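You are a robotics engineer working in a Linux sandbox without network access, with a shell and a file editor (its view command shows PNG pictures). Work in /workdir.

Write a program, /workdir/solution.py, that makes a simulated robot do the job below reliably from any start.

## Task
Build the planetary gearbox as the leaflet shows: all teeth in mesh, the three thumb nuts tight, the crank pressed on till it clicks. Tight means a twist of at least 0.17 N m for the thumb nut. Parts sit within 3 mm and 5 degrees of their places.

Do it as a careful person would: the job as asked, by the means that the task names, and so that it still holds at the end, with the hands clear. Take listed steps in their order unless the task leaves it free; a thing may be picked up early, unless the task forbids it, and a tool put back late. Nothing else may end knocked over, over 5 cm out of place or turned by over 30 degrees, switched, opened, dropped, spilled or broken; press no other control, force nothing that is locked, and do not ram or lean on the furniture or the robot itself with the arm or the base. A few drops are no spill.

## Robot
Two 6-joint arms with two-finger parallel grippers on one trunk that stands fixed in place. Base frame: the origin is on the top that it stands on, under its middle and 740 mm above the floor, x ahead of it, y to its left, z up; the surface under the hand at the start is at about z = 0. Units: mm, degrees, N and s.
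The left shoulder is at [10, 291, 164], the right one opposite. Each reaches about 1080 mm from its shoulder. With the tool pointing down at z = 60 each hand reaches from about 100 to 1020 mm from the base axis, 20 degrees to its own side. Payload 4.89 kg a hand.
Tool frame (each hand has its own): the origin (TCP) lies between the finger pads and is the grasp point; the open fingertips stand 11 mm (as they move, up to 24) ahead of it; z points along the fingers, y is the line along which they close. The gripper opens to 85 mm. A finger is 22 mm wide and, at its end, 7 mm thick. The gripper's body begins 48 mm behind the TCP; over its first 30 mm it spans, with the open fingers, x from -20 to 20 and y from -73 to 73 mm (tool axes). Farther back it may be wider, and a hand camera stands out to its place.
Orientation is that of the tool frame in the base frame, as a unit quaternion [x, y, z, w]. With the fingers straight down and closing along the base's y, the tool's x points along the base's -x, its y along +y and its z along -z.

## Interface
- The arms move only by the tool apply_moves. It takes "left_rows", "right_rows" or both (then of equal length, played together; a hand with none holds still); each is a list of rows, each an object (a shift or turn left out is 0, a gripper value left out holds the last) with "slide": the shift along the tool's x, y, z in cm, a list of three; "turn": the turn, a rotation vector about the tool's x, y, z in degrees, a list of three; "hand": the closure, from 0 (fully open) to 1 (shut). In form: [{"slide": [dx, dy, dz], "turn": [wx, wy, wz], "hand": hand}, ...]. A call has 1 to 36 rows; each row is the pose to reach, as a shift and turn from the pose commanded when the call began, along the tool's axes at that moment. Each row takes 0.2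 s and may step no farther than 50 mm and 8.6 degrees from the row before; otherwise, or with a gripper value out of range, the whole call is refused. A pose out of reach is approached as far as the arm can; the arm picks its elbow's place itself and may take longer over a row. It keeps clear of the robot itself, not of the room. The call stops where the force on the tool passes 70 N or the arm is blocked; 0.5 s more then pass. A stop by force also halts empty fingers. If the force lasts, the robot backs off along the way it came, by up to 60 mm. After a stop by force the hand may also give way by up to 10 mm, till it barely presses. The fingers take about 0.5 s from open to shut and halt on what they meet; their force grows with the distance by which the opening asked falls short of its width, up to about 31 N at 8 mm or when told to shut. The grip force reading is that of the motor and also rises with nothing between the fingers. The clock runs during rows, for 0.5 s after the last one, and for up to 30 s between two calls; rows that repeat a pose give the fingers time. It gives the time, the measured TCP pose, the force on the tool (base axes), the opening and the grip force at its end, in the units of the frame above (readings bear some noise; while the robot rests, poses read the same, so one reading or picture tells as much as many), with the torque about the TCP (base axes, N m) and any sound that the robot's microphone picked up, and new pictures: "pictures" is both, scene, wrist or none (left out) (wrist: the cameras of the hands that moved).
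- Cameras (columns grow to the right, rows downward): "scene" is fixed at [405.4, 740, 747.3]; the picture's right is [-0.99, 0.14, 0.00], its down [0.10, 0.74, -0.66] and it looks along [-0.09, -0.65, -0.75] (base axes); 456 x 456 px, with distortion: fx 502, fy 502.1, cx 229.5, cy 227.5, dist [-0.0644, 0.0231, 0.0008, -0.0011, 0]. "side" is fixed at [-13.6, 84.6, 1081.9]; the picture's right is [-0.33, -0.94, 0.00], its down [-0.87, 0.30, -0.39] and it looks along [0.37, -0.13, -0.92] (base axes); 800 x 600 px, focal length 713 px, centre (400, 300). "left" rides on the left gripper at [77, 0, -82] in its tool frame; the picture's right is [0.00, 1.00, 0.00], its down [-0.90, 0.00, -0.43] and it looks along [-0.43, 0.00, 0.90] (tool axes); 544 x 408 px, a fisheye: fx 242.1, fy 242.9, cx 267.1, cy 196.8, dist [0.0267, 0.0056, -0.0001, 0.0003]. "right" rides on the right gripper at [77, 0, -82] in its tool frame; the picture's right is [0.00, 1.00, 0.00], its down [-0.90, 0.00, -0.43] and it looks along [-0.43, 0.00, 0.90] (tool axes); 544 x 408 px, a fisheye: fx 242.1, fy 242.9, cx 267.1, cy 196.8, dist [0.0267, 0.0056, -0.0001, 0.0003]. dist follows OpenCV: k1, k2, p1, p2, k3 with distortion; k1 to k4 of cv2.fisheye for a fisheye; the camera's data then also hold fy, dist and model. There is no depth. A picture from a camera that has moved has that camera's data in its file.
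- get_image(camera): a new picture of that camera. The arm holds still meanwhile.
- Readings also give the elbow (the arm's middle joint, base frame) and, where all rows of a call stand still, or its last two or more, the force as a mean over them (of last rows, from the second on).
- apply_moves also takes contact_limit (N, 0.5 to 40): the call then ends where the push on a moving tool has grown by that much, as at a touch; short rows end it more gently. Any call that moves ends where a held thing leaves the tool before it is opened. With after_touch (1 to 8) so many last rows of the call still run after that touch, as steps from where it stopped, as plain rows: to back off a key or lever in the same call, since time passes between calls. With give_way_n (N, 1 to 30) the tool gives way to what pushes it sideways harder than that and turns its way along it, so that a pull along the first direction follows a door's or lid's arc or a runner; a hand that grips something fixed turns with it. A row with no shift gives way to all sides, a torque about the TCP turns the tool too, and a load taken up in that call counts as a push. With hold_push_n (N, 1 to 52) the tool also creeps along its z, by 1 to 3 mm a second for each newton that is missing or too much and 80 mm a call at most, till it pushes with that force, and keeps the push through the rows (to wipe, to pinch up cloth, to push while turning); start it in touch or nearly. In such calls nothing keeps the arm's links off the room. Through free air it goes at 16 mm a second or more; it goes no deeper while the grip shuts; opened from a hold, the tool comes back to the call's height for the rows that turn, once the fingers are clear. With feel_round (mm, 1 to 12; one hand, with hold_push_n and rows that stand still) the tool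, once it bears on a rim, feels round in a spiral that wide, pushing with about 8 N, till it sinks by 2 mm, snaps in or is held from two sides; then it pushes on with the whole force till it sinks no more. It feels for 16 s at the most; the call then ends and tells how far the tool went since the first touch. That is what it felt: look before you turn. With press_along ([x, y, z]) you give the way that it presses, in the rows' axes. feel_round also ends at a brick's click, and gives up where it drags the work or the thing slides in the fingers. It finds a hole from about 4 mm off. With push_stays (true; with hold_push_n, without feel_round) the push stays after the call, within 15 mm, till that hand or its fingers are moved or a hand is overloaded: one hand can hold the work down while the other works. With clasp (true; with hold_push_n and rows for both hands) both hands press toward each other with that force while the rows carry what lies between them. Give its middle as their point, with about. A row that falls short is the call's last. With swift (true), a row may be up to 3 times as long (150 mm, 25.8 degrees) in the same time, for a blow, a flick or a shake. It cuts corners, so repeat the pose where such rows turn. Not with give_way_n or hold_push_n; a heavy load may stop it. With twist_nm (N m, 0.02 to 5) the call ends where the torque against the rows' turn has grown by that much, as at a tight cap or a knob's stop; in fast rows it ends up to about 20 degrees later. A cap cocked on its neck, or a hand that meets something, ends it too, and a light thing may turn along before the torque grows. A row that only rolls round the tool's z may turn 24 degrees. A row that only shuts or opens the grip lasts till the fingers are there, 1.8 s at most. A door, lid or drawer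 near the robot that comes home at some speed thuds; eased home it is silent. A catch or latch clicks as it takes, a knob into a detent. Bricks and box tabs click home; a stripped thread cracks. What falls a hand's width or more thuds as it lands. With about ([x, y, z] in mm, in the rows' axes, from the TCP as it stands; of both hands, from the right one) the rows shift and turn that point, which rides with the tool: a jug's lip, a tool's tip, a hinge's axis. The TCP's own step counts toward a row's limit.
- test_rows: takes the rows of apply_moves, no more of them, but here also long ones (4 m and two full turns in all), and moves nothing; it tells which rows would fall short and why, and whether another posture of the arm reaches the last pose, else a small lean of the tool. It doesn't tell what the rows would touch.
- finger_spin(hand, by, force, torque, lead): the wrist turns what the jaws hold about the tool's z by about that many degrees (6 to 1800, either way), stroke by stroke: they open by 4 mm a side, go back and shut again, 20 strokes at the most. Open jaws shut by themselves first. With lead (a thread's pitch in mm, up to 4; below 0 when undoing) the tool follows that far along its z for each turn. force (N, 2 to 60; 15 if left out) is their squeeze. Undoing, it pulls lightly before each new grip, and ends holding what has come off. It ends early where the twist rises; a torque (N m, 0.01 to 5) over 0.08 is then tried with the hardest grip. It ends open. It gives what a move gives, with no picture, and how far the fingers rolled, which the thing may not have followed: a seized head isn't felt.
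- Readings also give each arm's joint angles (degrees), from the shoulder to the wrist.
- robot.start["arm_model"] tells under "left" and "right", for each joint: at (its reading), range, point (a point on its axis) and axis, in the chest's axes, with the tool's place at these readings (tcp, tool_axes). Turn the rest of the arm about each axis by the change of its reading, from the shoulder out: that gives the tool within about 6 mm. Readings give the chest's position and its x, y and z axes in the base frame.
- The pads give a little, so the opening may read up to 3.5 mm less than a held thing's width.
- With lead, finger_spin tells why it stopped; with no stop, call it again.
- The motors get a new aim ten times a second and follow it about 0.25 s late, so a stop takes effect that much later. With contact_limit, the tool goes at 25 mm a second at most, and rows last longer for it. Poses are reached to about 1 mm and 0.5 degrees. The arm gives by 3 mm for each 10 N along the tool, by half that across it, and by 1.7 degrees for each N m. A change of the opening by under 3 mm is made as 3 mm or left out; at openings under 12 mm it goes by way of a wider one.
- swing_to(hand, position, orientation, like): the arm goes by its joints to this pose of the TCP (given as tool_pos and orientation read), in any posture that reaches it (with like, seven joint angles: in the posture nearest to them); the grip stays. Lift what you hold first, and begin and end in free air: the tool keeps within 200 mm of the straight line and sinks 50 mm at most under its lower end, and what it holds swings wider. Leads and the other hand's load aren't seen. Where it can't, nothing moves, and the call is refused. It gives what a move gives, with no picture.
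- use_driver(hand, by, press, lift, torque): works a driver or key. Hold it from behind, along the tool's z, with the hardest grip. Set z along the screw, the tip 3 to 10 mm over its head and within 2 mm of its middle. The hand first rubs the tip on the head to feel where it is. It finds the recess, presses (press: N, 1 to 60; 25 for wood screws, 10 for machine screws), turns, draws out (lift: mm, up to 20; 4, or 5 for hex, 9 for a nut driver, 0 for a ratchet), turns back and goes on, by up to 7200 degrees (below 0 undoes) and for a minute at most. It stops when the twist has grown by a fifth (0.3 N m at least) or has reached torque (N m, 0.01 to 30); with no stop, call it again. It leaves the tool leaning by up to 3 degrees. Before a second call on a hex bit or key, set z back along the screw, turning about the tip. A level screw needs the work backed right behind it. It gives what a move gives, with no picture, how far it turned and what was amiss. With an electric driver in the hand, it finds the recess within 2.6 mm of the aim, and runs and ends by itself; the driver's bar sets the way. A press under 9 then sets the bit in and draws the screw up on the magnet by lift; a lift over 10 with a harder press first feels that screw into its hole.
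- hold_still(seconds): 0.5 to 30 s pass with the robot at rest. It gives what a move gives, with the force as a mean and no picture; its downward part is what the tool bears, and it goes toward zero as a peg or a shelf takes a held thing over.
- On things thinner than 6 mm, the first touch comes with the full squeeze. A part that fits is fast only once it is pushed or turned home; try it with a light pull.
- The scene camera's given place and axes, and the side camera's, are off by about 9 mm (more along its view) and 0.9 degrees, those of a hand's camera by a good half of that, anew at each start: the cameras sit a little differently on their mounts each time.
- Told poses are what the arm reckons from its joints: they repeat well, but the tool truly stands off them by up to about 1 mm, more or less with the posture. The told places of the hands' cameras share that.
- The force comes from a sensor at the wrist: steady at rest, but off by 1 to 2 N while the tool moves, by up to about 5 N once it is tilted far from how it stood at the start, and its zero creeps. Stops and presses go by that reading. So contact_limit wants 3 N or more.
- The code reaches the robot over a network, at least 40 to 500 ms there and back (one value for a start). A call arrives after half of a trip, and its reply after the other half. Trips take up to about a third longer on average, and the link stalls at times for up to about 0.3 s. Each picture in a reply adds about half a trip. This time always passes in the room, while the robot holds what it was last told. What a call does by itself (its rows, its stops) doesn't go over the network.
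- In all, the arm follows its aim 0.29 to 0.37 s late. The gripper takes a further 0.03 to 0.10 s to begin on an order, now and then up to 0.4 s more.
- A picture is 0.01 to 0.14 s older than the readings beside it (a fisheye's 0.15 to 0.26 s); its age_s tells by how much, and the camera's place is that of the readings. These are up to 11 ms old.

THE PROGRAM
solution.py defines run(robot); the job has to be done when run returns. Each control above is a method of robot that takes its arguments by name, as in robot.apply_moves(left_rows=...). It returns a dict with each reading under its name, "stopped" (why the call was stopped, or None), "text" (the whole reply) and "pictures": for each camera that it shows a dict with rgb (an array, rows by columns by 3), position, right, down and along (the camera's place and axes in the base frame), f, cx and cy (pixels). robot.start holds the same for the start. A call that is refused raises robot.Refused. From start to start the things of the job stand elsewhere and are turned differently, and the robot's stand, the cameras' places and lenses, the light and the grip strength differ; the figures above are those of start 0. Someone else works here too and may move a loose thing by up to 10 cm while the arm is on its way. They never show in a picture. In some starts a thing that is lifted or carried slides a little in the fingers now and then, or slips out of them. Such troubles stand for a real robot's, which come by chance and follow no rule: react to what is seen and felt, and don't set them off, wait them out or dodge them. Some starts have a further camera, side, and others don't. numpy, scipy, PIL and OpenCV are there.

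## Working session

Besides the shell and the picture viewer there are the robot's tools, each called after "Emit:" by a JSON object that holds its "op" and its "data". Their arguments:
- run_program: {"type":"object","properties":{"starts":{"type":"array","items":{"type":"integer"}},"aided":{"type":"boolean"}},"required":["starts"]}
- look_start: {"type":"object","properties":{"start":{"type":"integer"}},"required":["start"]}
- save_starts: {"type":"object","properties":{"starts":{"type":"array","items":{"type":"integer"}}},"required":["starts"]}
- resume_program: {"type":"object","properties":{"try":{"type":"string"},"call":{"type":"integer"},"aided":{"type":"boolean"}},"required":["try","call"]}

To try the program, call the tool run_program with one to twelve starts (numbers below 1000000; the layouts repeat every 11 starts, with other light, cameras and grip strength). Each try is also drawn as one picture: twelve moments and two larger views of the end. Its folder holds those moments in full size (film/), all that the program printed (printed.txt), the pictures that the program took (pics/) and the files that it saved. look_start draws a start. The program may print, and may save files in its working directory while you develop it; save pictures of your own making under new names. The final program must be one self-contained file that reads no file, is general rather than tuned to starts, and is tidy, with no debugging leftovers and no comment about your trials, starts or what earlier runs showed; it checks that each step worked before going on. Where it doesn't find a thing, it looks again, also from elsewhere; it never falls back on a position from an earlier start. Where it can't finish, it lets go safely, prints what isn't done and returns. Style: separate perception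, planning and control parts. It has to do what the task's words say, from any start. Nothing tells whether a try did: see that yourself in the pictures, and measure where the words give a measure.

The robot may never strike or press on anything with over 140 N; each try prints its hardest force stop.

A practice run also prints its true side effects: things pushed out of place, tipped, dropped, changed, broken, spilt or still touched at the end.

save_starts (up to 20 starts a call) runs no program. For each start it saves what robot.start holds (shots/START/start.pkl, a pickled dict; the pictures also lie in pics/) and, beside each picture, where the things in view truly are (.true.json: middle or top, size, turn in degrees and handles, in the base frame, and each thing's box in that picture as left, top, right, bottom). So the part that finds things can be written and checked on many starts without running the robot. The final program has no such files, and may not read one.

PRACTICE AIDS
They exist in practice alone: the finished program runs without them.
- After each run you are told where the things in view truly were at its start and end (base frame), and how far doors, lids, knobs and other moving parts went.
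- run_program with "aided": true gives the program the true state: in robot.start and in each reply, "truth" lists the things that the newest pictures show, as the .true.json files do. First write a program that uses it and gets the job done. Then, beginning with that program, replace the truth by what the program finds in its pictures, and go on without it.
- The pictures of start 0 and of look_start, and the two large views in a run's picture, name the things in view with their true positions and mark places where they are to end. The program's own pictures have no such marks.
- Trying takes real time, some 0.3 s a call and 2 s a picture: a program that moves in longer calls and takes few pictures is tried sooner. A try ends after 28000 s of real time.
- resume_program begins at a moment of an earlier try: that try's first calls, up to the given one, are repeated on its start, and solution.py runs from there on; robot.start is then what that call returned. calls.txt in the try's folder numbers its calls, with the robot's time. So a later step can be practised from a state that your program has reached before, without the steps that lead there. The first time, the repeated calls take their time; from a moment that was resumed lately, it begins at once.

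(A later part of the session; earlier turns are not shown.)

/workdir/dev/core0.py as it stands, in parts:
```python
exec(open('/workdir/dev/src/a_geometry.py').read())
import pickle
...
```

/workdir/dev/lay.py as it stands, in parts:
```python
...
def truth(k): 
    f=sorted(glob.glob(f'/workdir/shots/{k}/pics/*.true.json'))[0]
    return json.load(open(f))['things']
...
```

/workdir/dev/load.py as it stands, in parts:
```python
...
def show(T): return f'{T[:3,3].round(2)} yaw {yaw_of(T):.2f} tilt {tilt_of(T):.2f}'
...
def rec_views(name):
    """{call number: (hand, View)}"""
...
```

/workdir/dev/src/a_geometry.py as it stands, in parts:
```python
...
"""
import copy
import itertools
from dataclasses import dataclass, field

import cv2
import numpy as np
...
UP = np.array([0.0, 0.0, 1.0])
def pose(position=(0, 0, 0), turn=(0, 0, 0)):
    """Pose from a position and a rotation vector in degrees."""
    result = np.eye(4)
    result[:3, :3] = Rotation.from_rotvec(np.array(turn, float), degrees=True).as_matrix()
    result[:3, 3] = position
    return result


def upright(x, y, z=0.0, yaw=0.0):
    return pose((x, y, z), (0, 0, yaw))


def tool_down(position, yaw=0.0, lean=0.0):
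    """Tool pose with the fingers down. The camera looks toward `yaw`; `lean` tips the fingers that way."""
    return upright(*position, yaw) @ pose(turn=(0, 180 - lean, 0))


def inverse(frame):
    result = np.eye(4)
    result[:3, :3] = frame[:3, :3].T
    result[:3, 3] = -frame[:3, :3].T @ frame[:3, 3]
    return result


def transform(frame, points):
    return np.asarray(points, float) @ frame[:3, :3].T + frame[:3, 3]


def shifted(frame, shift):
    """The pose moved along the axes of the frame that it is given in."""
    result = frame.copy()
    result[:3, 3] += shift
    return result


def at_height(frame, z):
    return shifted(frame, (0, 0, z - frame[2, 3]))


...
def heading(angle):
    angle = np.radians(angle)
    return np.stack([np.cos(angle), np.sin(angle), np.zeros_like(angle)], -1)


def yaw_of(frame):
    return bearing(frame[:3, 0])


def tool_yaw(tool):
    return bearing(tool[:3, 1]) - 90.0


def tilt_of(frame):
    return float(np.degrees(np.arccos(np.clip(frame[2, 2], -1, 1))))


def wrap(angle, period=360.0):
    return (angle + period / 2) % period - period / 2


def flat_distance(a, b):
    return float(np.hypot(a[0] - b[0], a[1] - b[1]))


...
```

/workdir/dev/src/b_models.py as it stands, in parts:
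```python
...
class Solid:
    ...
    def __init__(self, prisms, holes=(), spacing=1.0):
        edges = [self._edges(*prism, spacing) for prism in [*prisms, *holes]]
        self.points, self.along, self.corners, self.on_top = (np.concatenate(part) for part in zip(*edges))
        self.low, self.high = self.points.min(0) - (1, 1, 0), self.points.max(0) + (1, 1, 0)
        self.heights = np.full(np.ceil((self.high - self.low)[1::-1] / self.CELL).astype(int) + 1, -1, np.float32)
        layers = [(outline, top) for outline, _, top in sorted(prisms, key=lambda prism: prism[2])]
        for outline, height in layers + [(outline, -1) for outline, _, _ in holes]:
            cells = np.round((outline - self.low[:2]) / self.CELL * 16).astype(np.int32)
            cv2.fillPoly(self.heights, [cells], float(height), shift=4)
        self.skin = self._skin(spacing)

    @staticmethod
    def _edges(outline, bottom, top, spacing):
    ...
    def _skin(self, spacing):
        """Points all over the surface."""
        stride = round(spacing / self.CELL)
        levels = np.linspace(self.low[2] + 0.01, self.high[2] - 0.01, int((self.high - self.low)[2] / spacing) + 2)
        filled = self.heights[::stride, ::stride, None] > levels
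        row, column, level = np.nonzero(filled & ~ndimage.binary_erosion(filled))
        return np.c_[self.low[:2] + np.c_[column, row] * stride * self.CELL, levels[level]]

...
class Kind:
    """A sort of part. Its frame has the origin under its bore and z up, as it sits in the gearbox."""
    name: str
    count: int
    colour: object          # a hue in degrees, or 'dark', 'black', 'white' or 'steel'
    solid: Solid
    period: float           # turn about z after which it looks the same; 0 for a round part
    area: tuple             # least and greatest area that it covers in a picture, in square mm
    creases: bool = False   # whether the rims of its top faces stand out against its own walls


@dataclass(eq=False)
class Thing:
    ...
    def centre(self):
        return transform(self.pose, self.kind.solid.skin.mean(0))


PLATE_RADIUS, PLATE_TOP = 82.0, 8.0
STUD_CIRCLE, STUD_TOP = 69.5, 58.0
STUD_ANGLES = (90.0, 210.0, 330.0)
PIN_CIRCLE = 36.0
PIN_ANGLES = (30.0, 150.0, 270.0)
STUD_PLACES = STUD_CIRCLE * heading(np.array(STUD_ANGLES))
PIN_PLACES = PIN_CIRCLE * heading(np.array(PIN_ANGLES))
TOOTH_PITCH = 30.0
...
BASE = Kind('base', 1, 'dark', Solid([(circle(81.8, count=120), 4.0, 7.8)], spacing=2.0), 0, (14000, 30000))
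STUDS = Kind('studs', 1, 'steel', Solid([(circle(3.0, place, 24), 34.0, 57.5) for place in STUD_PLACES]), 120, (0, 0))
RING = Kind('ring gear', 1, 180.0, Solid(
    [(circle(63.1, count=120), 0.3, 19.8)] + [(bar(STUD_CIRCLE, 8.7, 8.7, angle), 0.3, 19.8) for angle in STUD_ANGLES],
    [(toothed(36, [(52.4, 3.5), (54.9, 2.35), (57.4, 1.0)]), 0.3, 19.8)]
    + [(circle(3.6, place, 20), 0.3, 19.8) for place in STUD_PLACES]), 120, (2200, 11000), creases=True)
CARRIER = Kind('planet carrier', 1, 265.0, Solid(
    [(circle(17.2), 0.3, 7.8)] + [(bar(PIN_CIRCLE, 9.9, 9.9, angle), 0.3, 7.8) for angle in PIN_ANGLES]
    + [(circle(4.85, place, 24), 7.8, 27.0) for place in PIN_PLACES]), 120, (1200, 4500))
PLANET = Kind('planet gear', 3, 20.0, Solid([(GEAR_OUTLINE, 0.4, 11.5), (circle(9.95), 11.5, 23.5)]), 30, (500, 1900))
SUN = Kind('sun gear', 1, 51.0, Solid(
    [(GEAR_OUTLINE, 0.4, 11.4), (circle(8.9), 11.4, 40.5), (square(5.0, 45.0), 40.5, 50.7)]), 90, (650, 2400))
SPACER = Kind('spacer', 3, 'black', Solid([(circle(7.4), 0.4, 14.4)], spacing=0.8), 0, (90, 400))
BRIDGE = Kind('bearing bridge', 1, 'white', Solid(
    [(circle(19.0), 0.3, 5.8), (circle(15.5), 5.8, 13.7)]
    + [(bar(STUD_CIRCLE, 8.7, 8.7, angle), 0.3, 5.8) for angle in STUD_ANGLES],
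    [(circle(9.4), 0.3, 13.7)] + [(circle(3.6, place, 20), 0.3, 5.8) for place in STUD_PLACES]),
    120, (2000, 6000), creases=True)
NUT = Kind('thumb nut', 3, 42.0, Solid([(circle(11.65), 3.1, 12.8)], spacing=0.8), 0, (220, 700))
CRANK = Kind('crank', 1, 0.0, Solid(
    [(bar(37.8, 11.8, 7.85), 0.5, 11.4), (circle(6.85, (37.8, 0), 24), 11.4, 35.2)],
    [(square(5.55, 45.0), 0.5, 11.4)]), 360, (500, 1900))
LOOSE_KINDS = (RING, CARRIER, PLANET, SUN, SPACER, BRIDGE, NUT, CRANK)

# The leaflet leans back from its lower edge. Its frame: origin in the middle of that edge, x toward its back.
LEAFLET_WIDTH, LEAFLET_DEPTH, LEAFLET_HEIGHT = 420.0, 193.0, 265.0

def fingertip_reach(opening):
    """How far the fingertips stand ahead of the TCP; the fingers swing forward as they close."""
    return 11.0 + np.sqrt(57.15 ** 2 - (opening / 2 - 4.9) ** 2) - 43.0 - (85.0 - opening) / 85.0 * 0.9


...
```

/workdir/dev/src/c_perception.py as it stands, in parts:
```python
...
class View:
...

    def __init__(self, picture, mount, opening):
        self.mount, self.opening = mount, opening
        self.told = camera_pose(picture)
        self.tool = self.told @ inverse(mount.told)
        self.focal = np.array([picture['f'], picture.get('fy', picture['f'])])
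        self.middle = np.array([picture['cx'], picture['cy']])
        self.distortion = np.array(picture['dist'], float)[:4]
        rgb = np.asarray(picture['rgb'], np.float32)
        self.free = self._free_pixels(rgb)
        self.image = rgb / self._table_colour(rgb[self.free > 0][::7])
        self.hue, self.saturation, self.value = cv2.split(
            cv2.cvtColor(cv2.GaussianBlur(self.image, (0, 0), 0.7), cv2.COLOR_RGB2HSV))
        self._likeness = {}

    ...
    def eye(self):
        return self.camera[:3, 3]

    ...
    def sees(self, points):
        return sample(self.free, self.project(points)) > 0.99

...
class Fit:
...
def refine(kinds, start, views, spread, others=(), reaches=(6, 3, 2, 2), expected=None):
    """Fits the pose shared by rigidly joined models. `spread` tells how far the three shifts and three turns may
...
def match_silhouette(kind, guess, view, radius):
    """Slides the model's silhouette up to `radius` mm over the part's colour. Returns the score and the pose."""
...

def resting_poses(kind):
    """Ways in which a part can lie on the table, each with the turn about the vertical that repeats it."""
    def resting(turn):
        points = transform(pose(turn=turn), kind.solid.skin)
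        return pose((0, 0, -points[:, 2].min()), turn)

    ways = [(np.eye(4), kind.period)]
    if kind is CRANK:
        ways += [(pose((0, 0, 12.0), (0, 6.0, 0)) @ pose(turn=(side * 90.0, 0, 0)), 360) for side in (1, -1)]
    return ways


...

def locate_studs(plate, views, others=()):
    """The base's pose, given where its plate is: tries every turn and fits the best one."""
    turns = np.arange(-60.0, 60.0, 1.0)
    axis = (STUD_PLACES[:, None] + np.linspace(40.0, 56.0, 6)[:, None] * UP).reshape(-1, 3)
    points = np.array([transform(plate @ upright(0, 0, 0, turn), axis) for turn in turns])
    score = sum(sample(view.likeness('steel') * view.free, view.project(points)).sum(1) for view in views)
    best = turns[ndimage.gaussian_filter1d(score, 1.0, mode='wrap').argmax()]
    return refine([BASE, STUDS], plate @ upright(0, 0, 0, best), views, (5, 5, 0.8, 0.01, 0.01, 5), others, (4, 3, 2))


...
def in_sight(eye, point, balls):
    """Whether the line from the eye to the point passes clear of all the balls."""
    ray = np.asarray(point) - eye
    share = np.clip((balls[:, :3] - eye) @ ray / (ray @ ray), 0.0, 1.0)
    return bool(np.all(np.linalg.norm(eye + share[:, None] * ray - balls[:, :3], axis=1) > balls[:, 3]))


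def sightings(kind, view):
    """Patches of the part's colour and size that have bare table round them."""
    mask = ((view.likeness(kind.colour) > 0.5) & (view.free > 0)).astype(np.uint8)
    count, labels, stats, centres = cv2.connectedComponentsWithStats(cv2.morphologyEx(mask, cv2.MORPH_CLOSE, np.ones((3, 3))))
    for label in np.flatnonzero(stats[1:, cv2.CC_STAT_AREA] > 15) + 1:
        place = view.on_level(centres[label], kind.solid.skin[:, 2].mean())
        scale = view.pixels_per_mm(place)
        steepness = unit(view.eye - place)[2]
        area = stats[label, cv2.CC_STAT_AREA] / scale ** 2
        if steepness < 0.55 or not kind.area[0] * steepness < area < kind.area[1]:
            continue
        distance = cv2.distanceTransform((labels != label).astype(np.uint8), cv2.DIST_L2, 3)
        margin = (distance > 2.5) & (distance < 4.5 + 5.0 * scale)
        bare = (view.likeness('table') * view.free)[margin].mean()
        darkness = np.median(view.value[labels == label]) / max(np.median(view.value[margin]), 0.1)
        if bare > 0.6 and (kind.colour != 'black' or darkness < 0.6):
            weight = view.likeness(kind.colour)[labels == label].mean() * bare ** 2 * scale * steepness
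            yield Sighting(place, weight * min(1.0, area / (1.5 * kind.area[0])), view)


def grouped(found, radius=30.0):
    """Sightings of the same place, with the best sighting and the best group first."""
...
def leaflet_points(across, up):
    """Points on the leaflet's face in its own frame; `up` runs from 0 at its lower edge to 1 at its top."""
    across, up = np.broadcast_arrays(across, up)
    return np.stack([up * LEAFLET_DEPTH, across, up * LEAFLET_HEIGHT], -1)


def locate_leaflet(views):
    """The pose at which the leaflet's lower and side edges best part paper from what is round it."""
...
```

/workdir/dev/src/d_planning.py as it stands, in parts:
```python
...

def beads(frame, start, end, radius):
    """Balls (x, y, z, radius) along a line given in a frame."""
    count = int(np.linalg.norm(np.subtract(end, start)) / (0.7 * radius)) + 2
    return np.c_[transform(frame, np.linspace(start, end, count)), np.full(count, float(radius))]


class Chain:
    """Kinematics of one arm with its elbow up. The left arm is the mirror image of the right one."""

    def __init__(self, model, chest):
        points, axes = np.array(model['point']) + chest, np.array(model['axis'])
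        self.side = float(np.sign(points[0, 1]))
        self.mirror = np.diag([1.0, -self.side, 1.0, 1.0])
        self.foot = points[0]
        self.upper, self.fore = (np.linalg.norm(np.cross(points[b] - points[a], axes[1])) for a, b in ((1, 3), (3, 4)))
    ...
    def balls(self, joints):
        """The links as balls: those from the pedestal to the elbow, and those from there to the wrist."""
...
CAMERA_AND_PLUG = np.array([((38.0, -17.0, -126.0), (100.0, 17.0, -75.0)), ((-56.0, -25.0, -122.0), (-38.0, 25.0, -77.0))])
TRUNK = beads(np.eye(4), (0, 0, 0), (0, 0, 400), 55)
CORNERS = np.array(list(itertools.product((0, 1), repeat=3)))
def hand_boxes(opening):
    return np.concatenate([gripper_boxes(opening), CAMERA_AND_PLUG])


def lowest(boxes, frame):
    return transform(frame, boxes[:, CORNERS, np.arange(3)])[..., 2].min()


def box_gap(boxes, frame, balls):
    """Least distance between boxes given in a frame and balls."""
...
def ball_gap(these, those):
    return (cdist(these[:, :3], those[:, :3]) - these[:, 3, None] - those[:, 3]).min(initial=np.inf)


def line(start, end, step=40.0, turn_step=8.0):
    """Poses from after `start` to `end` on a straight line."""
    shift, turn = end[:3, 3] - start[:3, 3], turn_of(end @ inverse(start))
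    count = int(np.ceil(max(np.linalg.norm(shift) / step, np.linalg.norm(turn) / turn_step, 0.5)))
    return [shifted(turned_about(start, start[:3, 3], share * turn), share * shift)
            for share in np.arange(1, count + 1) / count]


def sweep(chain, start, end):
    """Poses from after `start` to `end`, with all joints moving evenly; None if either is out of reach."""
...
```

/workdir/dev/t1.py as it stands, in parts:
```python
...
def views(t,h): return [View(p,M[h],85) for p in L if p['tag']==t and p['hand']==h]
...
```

View /workdir/dev/v/a.png

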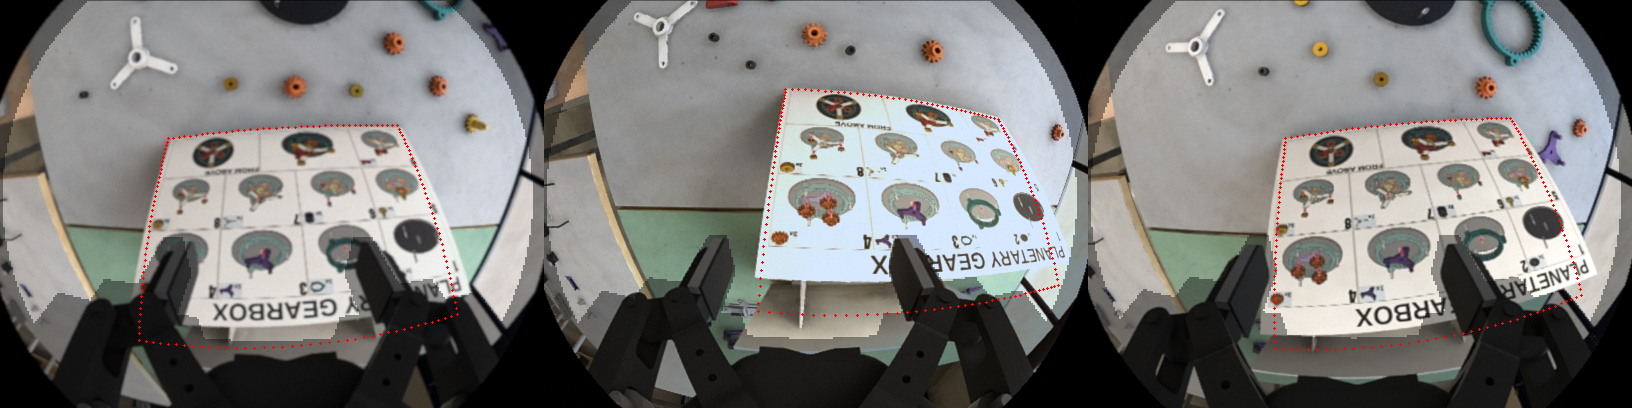

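```bash
cd /workdir; python - <<'E'
p='dev/src/a_geometry.py'; s=open(p).read()
s=s.replace("import copy\nimport itertools\nfrom dataclasses import dataclass, field\n","import itertools\nfrom dataclasses import dataclass, field\nfrom functools import cache\n")
s+='''def balls_at(points, radius):
    """Balls as rows of x, y, z and radius."""
    points = np.reshape(points, (-1, 3))
    return np.c_[points, np.full(len(points), float(radius))]


def beads(frame, start, end, radius):
    """Balls along a line given in a frame."""
    count = int(np.linalg.norm(np.subtract(end, start)) / (0.7 * radius)) + 2
    return balls_at(transform(frame, np.linspace(start, end, count)), radius)


'''
open(p,'w').write(s)

p='dev/src/b_models.py'; s=open(p).read()
s=s.replace("LEAFLET_WIDTH, LEAFLET_DEPTH, LEAFLET_HEIGHT = 420.0, 193.0, 265.0","LEAFLET_WIDTH, LEAFLET_DEPTH, LEAFLET_HEIGHT, LEAFLET_FOOT = 420.0, 134.0, 265.0, 193.0")
s=s.replace('''        self.skin = self._skin(spacing)
''','''        self.skin = self._skin(spacing)
        self.sparse = self.skin[np.unique(self.skin // 2.5, axis=0, return_index=True)[1]]
''')
s=s.replace('''        return transform(self.pose, self.kind.solid.skin.mean(0))
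''','''        return transform(self.pose, self.kind.solid.skin.mean(0))

    @property
    def points(self):
        return transform(self.pose, self.kind.solid.sparse)
''')
open(p,'w').write(s)

p='dev/src/c_perception.py'; s=open(p).read()
s=s.replace('''    def __init__(self, picture, mount, opening):
        self.mount, self.opening = mount, opening
''','''    def __init__(self, picture, mount, opening, screens=np.zeros((0, 4))):
        self.mount, self.opening = mount, opening
        self.screens = screens      # balls that stand for the robot's links
''')
s=s.replace("if bare > 0.6 and (kind.colour != 'black' or darkness < 0.6):","if bare > 0.6 and (kind.colour != 'black' or darkness < 0.6) and in_sight(view.eye, place, view.screens):")
a=s.index('def resting_poses'); b=s.index('def locate_studs')
s=s[:a]+'''@cache
def fallen_poses(kind):
    """The ways other than upright in which a part can lie on the table: its centre of mass is lowest in them."""
    solid = kind.solid
    rows, columns = np.nonzero(solid.heights > 0)
    tops = solid.heights[rows, columns]
    mass_centre = np.average(np.c_[solid.low[:2] + np.c_[columns, rows] * solid.CELL, (tops + solid.low[2]) / 2],
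                             axis=0, weights=tops - solid.low[2])
    spins, tips = np.meshgrid(np.arange(0.0, max(kind.period, 1), 3.0), np.arange(45.0, 180.1, 3.0), indexing='ij')
    turns = Rotation.from_euler('zx', np.c_[spins.ravel(), tips.ravel()], degrees=True)
    ups = turns.inv().apply(UP)
    lows = (ups @ solid.points[::2].T).min(1)
    heights = (ups @ mass_centre - lows).reshape(spins.shape)
    stable = (heights <= ndimage.minimum_filter(heights, 7, mode=('wrap', 'nearest'))) & (heights < 32.0)
    ways = []
    for index in sorted(np.flatnonzero(stable), key=lambda index: heights.flat[index]):
        if all(ups[index] @ way[2, :3] < 0.97 for way in ways) and not (kind.reversible and ups[index, 2] < -0.9):
            ways.append(pose((0, 0, -lows[index]), turns[index].as_rotvec(degrees=True)))
    return ways


def locate_lying(kind, way, period, near, views, radius, others):
    """Best fit of a part that lies in a given way, which looks the same after a turn by `period`."""
    matches = []
    for yaw in np.arange(0, max(period, 1), 5.0 if period < 360 else 10.0):
        guess = upright(0, 0, 0, yaw) @ way
        guess = shifted(guess, (np.asarray(near) - Thing(kind, guess).centre) * (1, 1, 0))
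        matches.append(match_silhouette(kind, guess, views[0], radius))
    matches.sort(key=lambda match: -match[0])
    fits = [Fit(matches[0][1], 0.0, 0)]
    for score, guess in matches[:3]:
        if score > 0.3 * kind.area[0] and score > 0.8 * matches[0][0]:
            guess = match_silhouette(kind, guess, views[0], 4.0)[1]
            fits.append(refine([kind], guess, views, (20, 20, 0.8, 0.01, 0.01, 20), others))
    return max(fits, key=lambda fit: fit.support)


def locate(kind, near, views, radius=25.0, others=()):
    """Best fit of a part that lies on the table within `radius` of a point; the first view is the best."""
    fits = [locate_lying(kind, np.eye(4), kind.period, near, views, radius, others)]
    if fits[0].support < 0.6 or kind is CRANK:
        fits += [locate_lying(kind, way, 360 if way[2, 2] > -0.99 else kind.period, near, views, radius, others)
                 for way in fallen_poses(kind)]
    return max(fits, key=lambda fit: fit.support + 0.1 * (fit is fits[0]))


'''+s[b:]
s+='''

def leaflet_balls(leaflet):
    """The leaflet's face and the foot behind it."""
    across = np.linspace(-LEAFLET_WIDTH / 2, LEAFLET_WIDTH / 2, 30)[:, None]
    face = leaflet_points(across, np.linspace(0.0, 1.0, 22))
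    foot = leaflet_points(across, np.linspace(0.0, LEAFLET_FOOT / LEAFLET_DEPTH, 12)) * (1, 1, 0)
    return balls_at(transform(leaflet, np.concatenate([face, foot], 1)), 11.0)


class Scene:
    """What is known of where the things are."""

    def __init__(self, leaflet):
        self.leaflet = leaflet_balls(leaflet)
        self.base = None
        self.parts = []

    def loose(self, kind):
        return [part for part in self.parts if part.kind is kind and not part.mounted]

    def mounted(self, kind=None):
        return [part for part in self.parts if part.mounted and kind in (None, part.kind)]

    def gearbox(self):
        return [Thing(BASE, self.base), Thing(STUDS, self.base), *self.mounted()] if self.base is not None else []

    def things(self):
        return self.gearbox() + [part for part in self.parts if not part.mounted]

    def move_base(self, base):
        for part in self.mounted():
            part.pose = base @ inverse(self.base) @ part.pose
        self.base = base

    def find(self, kind, views):
        """Groups of sightings of this kind of part on the open table, the surest first."""
        others = [thing for thing in self.things() if thing.kind is not kind or thing.mounted]
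        taken = np.vstack([thing.points[:, :2] for thing in others] + [self.leaflet[:, :2]])
        found = [sighting for view in views for sighting in sightings(kind, view)
                 if in_sight(view.eye, sighting.place, self.leaflet)
                 and np.linalg.norm(taken - sighting.place[:2], axis=1).min() > 11.0]
        return [group for group in grouped(found) if sum(sighting.weight for sighting in group) > 0.45]

    def update(self, views, held=None):
        """Notes the loose parts that the views show, and forgets those that they show to be gone."""
        for kind in LOOSE_KINDS:
            unseen = [part for part in self.loose(kind) if part is not held]
            wanted = kind.count - len(self.mounted(kind)) - (held is not None and held.kind is kind)
            seen = []
            for group in self.find(kind, views)[:wanted]:
                part = min(unseen, key=lambda part: flat_distance(part.centre, group[0].place), default=None)
                if part is not None and flat_distance(part.centre, group[0].place) < 14.0:
                    unseen.remove(part)
                else:
                    part = Thing(kind, locate(kind, group[0].place, [sighting.view for sighting in group[:2]]).pose)
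                    note('new', kind.name, show(part.pose))
                seen.append(part)
            unseen.sort(key=lambda part: any(self._exposed(part, view) for view in views))
            self.parts = [part for part in self.parts if part.kind is not kind or part.mounted or part is held]
            self.parts += (seen + unseen)[:wanted]

    def _exposed(self, part, view):
        return view.sees(part.points[::10]).all() and in_sight(view.eye, part.centre, np.vstack([view.screens, self.leaflet]))
'''
open(p,'w').write(s)

p='dev/src/b_models.py'; s=open(p).read()
s=s.replace("""against its own walls
""","""against its own walls
    reversible: bool = False
""")
s=s.replace("120, (2200, 11000), creases=True)","120, (2200, 11000), creases=True, reversible=True)").replace("0, (90, 400))","0, (90, 400), reversible=True)")
s=s.replace("LOOSE_KINDS = (RING, CARRIER, PLANET, SUN, SPACER, BRIDGE, NUT, CRANK)","LOOSE_KINDS = (RING, BRIDGE, CARRIER, SUN, PLANET, CRANK, NUT, SPACER)")
open(p,'w').write(s)

p='dev/src/d_planning.py'; s=open(p).read()
a=s.index('def beads'); b=s.index('class Chain'); s=s[:a]+s[b:]
s=s.replace("TRUNK = beads(np.eye(4), (0, 0, 0), (0, 0, 400), 55)","TRUNK = beads(np.eye(4), (0, 0, 0), (0, 0, 350), 38)\nHOVER = 45.0                # height over a grip from which the hand goes straight down")
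s+='''

class Room:
    """What one arm has to keep clear of: the table, the things on it, the other arm and its own links."""

    def __init__(self, chain, things, leaflet, other_arm):
        self.chain, self.leaflet = chain, leaflet
        self.robot = np.vstack([TRUNK, other_arm])
        self.other_arm = other_arm
        self.things = np.vstack([leaflet] + [balls_at(thing.points, 1.0) for thing in things])

    def gap(self, tool, opening, load=None):
        """How far the hand and its load (a thing in the tool's frame) stay from the table and the things.
        Minus infinity where the arm cannot take the pose."""
        joints = self.chain.joints(tool)
        if joints is None:
            return -np.inf
        (near, far), boxes = self.chain.balls(joints), hand_boxes(opening)
        robot = np.vstack([near, self.robot])
        if (ball_gap(far, near) < 45.0 or ball_gap(near, self.other_arm) < 30.0 or (far[:, 2] - far[:, 3]).min() < 20.0
                or ball_gap(far, np.vstack([self.robot, self.leaflet])) < 25.0 or box_gap(boxes, tool, robot) < 23.0):
            return -np.inf
        gap = min(lowest(boxes, tool), box_gap(boxes, tool, self.things))
        if load is not None:
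            box, frame = np.array([(load.kind.solid.low, load.kind.solid.high)]), tool @ load.pose
            gap = min(gap, lowest(box, frame), box_gap(box, frame, self.things),
                      10.0 + (cdist(transform(tool, load.points[::8]), robot[:, :3]) - robot[:, 3]).min())
        return gap

    def allows(self, tool, opening, rise=HOVER):
        """Whether the hand can come straight down to this pose from `rise` above it."""
        return all(self.gap(shifted(tool, share * rise * UP), opening) > least
                   for share, least in ((0.0, 0.4), (1.0, 6.0), (0.5, 1.0), (0.2, 0.4)))

    def routes(self, start, goal, opening, load=None):
        """Clear paths from start to goal, the lowest first: up, across by the joints, and down."""
        midway = tool_down(self.chain.foot * (1, 1, 0) + (350.0, -100.0 * self.chain.side, 0.0))
        for via, height in itertools.product(([], [midway]), (0.0, 60.0, 90.0, 130.0, 180.0, 250.0, 330.0)):
            stops = [at_height(stop, max(stop[2, 3], height)) for stop in (start, *via, goal)]
            sweeps = [sweep(self.chain, a, b) for a, b in zip(stops, stops[1:])]
            if all(poses is not None for poses in sweeps):
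                across = sum(sweeps, [])
                up, down = (line(a, b) if abs(a[2, 3] - b[2, 3]) > 0.1 else []
                            for a, b in ((start, stops[0]), (stops[-1], goal)))
                least = min(12.0, max(0.0, min(self.gap(stop, opening, load) for stop in (stops[0], stops[-1])) - 1.0))
                halfway = [line(a, b, 1e3, 1e3)[0] @ np.eye(4) for a, b in zip(across, across[1:])]
                if (all(self.gap(tool, opening, load) > least for tool in across)
                        and all(self.gap(tool, opening, load) > 0.0 for tool in up + down)):
                    yield up + across + down

    def viewpoints(self, point, yaw, distance, opening, load=None, slant=5.0):
        """Tool poses from which the camera sees the point from about this distance, the fittest first.
        `slant` is how far toward the fingers the line of sight should lie from the tool's z."""
        options = itertools.product(np.arange(-180.0, 180.0, 30.0), (0.0, -20.0, -40.0, 20.0),
                                    (0.0, 12.0, 24.0, -15.0), (1.0, 1.25, 1.6))
        for turn, lean, more, farther in sorted(options, key=lambda option: np.abs(option) @ (0.01, 0.06, 0.04, 2.5)):
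            angle = np.radians(slant + more)
            tool = tool_down((0, 0, 0), yaw + turn, lean)
            sight = farther * distance * tool[:3, :3] @ (-np.sin(angle), 0.0, np.cos(angle))
            tool = shifted(tool, point - sight - tool[:3, :3] @ CAMERA_PLACE)
            if slant + more < 31.0 and self.gap(tool, opening, load) > 10.0:
                screens = np.vstack([self.chain.balls(self.chain.joints(tool))[0], self.other_arm, self.leaflet])
                if in_sight(point - sight, point - 0.2 * sight, screens + (0, 0, 0, 15.0)):
                    yield tool


# ---- Grips -------------------------------------------------------------------------------------------

@dataclass
class Handle:
    """A place to grip a part: an upright line midway between the pads, and the bearings along which they may close."""
    place: np.ndarray
    bottom: float
    top: float
    width: float
    bearings: tuple
    for_mounting: bool = True


ALL_ROUND = tuple(np.arange(0.0, 180.0, 15.0))
CENTRE = np.zeros(3)
HANDLES = {
    RING: [Handle(57.25 * heading(stud + offset), 3.0, 20.0, 11.7, (stud + offset,))
           for stud in STUD_ANGLES for offset in (35.0, 45.0, 55.0, 65.0, 75.0, 85.0)],
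    CARRIER: [Handle(30.0 * heading(angle), 1.5, 8.0, 20.0, (angle + 90.0,)) for angle in PIN_ANGLES]
    + [Handle(place, 10.0, 27.0, 10.0, ALL_ROUND[::2], False) for place in PIN_PLACES],
    PLANET: [Handle(CENTRE, 13.5, 24.0, 20.0, ALL_ROUND)],
    SUN: [Handle(CENTRE, 24.0, 41.0, 18.0, ALL_ROUND)],
    SPACER: [Handle(CENTRE, 2.0, 15.0, 15.0, ALL_ROUND)],
    BRIDGE: [Handle(CENTRE, 7.0, 14.0, 31.0, ALL_ROUND)]
    + [Handle(35.0 * heading(angle), 1.5, 6.0, 17.5, (angle + 90.0,), False) for angle in STUD_ANGLES],
    NUT: [Handle(CENTRE, 3.0, 13.0, 23.5, ALL_ROUND)],
    CRANK: [Handle(CENTRE, 2.0, 12.0, 24.0, (90.0,)), Handle(np.array([16.9, 0.0, 0.0]), 1.5, 12.0, 58.0, (0.0,), False)],
}


@dataclass
class Grip:
    tool: np.ndarray        # in the part's frame
    width: float
    cost: float

    @property
    def opening(self):
        return self.width + 12.0


def grip_at(handle, yaw, lean=0.0, sideways=0.0, depth=None):
    """The grip that has the handle's middle `depth` behind the fingertips and `sideways` off the pads' middle."""
    full_depth = (handle.top - handle.bottom) / 2
    depth = full_depth if depth is None else min(depth, full_depth)
    middle = handle.place + (handle.bottom + full_depth) * UP
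    tool = tool_down(middle, yaw, lean) @ pose((-sideways, 0, depth - fingertip_reach(handle.width)))
    return Grip(tool, handle.width, abs(sideways) / 8.0 + (full_depth - depth) / 8.0)


def grip_yaws(handle):
    return [angle + side for angle in handle.bearings for side in (-90.0, 90.0)]


def mounting_grips(kind):
    return [grip_at(handle, yaw) for handle in HANDLES[kind] if handle.for_mounting for yaw in grip_yaws(handle)]


def moving_grips(part, way):
    """Grips that fit the part and clear the table both as it lies and as it would lie in the given way."""
    own = balls_at(part.kind.solid.sparse, 0.0)
    for handle in HANDLES[part.kind]:
        boxes = hand_boxes(handle.width + 2.0)
        for yaw, lean in itertools.product(grip_yaws(handle), np.arange(-180.0, 180.0, 5.0)):
            turn = tool_down((0, 0, 0), yaw, lean)
            ups = [(frame @ turn)[2, :3] for frame in (part.pose, way)]
            if all(abs(up[1]) < 0.2 and -0.72 < up[0] < 0.87 and up[2] < 0 for up in ups):
                options = [grip_at(handle, yaw, lean, sideways, depth)
                           for sideways in (0.0, -3.5, 3.5, -7.0, 7.0) for depth in (None, 4.5, 2.5)]
                for grip in sorted(options, key=lambda grip: grip.cost):
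                    if (min(lowest(boxes, frame @ grip.tool) for frame in (part.pose, way)) > 1.2
                            and box_gap(boxes, grip.tool, own) > 0.7):
                        grip.cost += sum((up[0] / 0.6) ** 2 + (up[1] / 0.15) ** 2 for up in ups)
                        yield grip
                        break


# ---- Where the parts go ------------------------------------------------------------------------------

SEAT_HEIGHTS = {RING: 8.0, CARRIER: 8.0, PLANET: 16.0, SUN: 16.0, SPACER: 28.0, BRIDGE: 43.0, NUT: 49.0, CRANK: 57.0}


def vacant(places, parts):
    return [place for place in places if all(flat_distance(place, part.pose[:3, 3]) > 10.0 for part in parts)]


def seats(kind, scene):
    """The poses, all alike, in which the next part of this kind may sit in the gearbox."""
    base, height = scene.base, SEAT_HEIGHTS[kind]
    centre = base[:2, 3]
    if kind in (RING, CARRIER, BRIDGE):
        return [upright(*centre, height, yaw_of(base) + turn) for turn in (0.0, 120.0, 240.0)]
    turns = np.arange(0.0, 360.0, TOOTH_PITCH)
    if kind in (SPACER, NUT):
        place = vacant(transform(base, STUD_PLACES), scene.mounted(kind))[0]
        return [upright(*place[:2], height, turn) for turn in turns]
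    if kind is CRANK:
        sun = scene.mounted(SUN)[0].pose
        return [upright(*sun[:2, 3], height, yaw_of(sun) + turn) for turn in turns[::3]]
    # The ring has three times a planet's teeth and the sun as many, which sets their turns by the carrier's.
    ring, carrier = yaw_of(scene.mounted(RING)[0].pose), scene.mounted(CARRIER)[0].pose
    orbit = yaw_of(carrier) + PIN_ANGLES[0] - ring
    if kind is SUN:
        return [upright(*centre, height, ring + TOOTH_PITCH / 2 + 4.0 * orbit + turn) for turn in turns]
    place = vacant(transform(carrier, PIN_PLACES), scene.mounted(PLANET))[0]
    return [upright(*place[:2], height, ring - 2.0 * orbit + turn) for turn in turns]


def free_places(part, scene):
    """Points on the table before the robot with room all round for the part and the hand, the best first."""
    size = np.linalg.norm(part.kind.solid.sparse - part.kind.solid.skin.mean(0), axis=1).max()
    taken = np.vstack([thing.points[::6, :2] for thing in scene.things() if thing is not part] + [scene.leaflet[:, :2]])
    places = np.array(list(itertools.product(np.arange(160.0, 521.0, 20.0), np.arange(-440.0, 441.0, 20.0))))
    spare = cdist(places, taken).min(1) - size
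    cost = np.linalg.norm(places - part.centre[:2], axis=1) / 250.0 - np.minimum(spare, 70.0) / 25.0
    return [places[index] for index in np.argsort(cost) if spare[index] > 22.0]


@dataclass
class Plan:
    hand: str
    grip: Grip
    goal: np.ndarray        # the part's pose when it is let go
    mounts: bool


def strain(chain, tool):
    """How near the arm is to the ends of its range in this pose."""
    joints = chain.joints(tool)
    return np.inf if joints is None else (joints[5] / 150.0) ** 4 + ((joints[2] - 120.0) / 45.0) ** 4


def plan_mounting(part, goals, rooms, tools):
    """The hand, grip and seat by which the upright part goes straight into the gearbox, or None."""
    options = []
    for (hand, room), grip in itertools.product(rooms.items(), mounting_grips(part.kind)):
        pick = part.pose @ grip.tool
        cost = strain(room.chain, pick) + flat_distance(pick[:3, 3], room.chain.foot) / 100.0
        cost += abs(wrap(tool_yaw(pick) - tool_yaw(tools[hand]))) / 90.0
        if cost < np.inf and room.allows(pick, grip.opening):
            options += [(cost + strain(room.chain, goal @ grip.tool) + abs(wrap(yaw_of(goal) - yaw_of(part.pose))) / 180.0,
                         Plan(hand, grip, goal, True)) for goal in goals]
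    return next((plan for cost, plan in sorted(options, key=lambda option: option[0]) if cost < np.inf
                 and rooms[plan.hand].allows(plan.goal @ plan.grip.tool, plan.grip.width + 7.0, 80.0)), None)


def plan_moving(part, way, places, rooms, tools, suits):
    """The hand, grip and goal by which the part is put down, lying in the given way, in a pose that `suits`."""
    options = []
    for grip, (hand, room) in itertools.product(moving_grips(part, way), rooms.items()):
        pick = part.pose @ grip.tool
        cost = grip.cost + strain(room.chain, pick) + flat_distance(pick[:3, 3], room.chain.foot) / 150.0
        options.append((cost + abs(wrap(tool_yaw(pick) - tool_yaw(tools[hand]))) / 180.0, hand, grip))
    feasible = (option[1:] for option in sorted(options, key=lambda option: option[0])
                if option[0] < np.inf and rooms[option[1]].allows(part.pose @ option[2].tool, option[2].opening))
    for hand, grip in itertools.islice(feasible, 12):
        room, turn = rooms[hand], tool_yaw(part.pose @ grip.tool) - tool_yaw(way @ grip.tool)
        for place, more in itertools.product(places[:400:2], (0.0, -45.0, 45.0, -90.0, 90.0, -135.0, 135.0)):
            goal = upright(0, 0, 0, turn + more) @ way
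            goal = shifted(goal, (*(place - Thing(part.kind, goal).centre[:2]), 0.0))
            if strain(room.chain, goal @ grip.tool) < 1.0 and room.allows(goal @ grip.tool, grip.opening) and suits(goal):
                return Plan(hand, grip, goal, False)
    return None
'''
s=s.replace("                halfway = [line(a, b, 1e3, 1e3)[0] @ np.eye(4) for a, b in zip(across, across[1:])]\n","")
s=s.replace("TRUNK = ","CAMERA_PLACE = np.array([77.0, 0.0, -82.0])\nTRUNK = ")
open(p,'w').write(s)
E
cat > /tmp/t3.py <<'E'
import sys; sys.path.insert(0,'/workdir/dev')
from load import *
from lay import truth
for k in LOOSE_KINDS:
    t0=time.time(); w=fallen_poses(k); print(k.name,[(x[2,:3].round(2).tolist(),round(x[2,3],1)) for x in w],round(time.time()-t0,2),len(k.solid.sparse))
for k in range(11):
    V,M=rec_views(f'007_start{k}'); vs=[v for h,v in V.values()]; t0=time.time()
    sc=Scene(locate_leaflet(vs).pose)
    g=sc.find(BASE,vs); T=truth(k)
    sc.base=upright(*T[0]['centre'][:2],0,T[0]['yaw'])
    note=lambda *a:None
    import load; load.note=note
    sc.update(vs)
    print(k,len(g),len(sc.parts),round(time.time()-t0,1),[(p.kind.name[:7],round(tilt_of(p.pose))) for p in sc.parts if tilt_of(p.pose)>3],[ (p.kind.name,round(d)) for p in sc.parts for d in [min(flat_distance(p.centre,t['centre']) for t in T if t['name']==p.kind.name)] if d>10 and p.kind is not BRIDGE])
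    pickle.dump((sc.leaflet,sc.base,[(p.kind.name,p.pose) for p in sc.parts]),open(f'/tmp/scene{k}.pkl','wb'))
E
python /tmp/t3.py
```

```text
ring gear [] 0.08 4412
bearing bridge [([0.0, 0.0, -1.0], np.float64(13.7))] 0.02 1900
planet carrier [([0.0, 0.0, -1.0], np.float64(27.0)), ([0.61, 0.35, 0.71], np.float64(19.5)), ([0.84, 0.48, -0.26], np.float64(29.0))] 0.01 1306
sun gear [([0.66, 0.66, -0.36], np.float64(22.8)), ([0.92, 0.25, -0.31], np.float64(22.3)), ([0.25, 0.92, -0.31], np.float64(22.3)), ([0.68, 0.18, 0.71], np.float64(13.6)), ([0.5, 0.5, 0.71], np.float64(13.6)), ([0.18, 0.68, 0.71], np.float64(13.6))] 0.01 987
planet gear [([0.0, 0.0, -1.0], np.float64(23.5)), ([0.2, 0.75, -0.63], np.float64(22.5)), ([0.26, 0.97, 0.0], np.float64(19.9)), ([0.18, 0.68, 0.71], np.float64(13.6))] 0.0 781
crank [([-0.1, -0.99, 0.0], np.float64(11.8)), ([-0.1, 0.99, 0.0], np.float64(11.8)), ([0.46, -0.3, -0.84], np.float64(16.0)), ([0.46, 0.3, -0.84], np.float64(16.0)), ([0.0, 0.0, -1.0], np.float64(35.2))] 0.02 801
thumb nut [([0.0, 0.0, -1.0], np.float64(12.8)), ([0.0, 0.71, 0.71], np.float64(6.0)), ([0.0, 1.0, 0.0], np.float64(11.6))] 0.0 254
spacer [([0.0, 1.0, 0.0], np.float64(7.4))] 0.0 152
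0 1 14 10.7 [('crank', 90)] [('ring gear', 13), ('planet carrier', 13)]
1 1 14 13.5 [('crank', 90)] [('planet carrier', 15), ('crank', 11)]
2 1 14 9.9 [('crank', 90)] [('planet carrier', 10), ('crank', 10)]
3 1 14 10.3 [('crank', 90)] [('crank', 13)]
4 1 14 10.0 [('crank', 90)] [('planet carrier', 12)]
5 1 14 5.9 [('crank', 90)] [('planet carrier', 12)]
6 1 14 16.7 [('crank', 90)] [('planet carrier', 17), ('sun gear', 10), ('crank', 10)]
7 1 14 8.4 [('crank', 90)] [('planet carrier', 15), ('crank', 10), ('thumb nut', 10), ('thumb nut', 10), ('spacer', 10), ('spacer', 10)]
8 1 14 12.9 [('crank', 90)] [('planet carrier', 14), ('planet gear', 10), ('crank', 14)]
9 1 14 10.7 [('crank', 90)] [('crank', 13)]
10 1 14 9.8 [('planet ', 180), ('crank', 90)] [('planet carrier', 12), ('crank', 10)]
```

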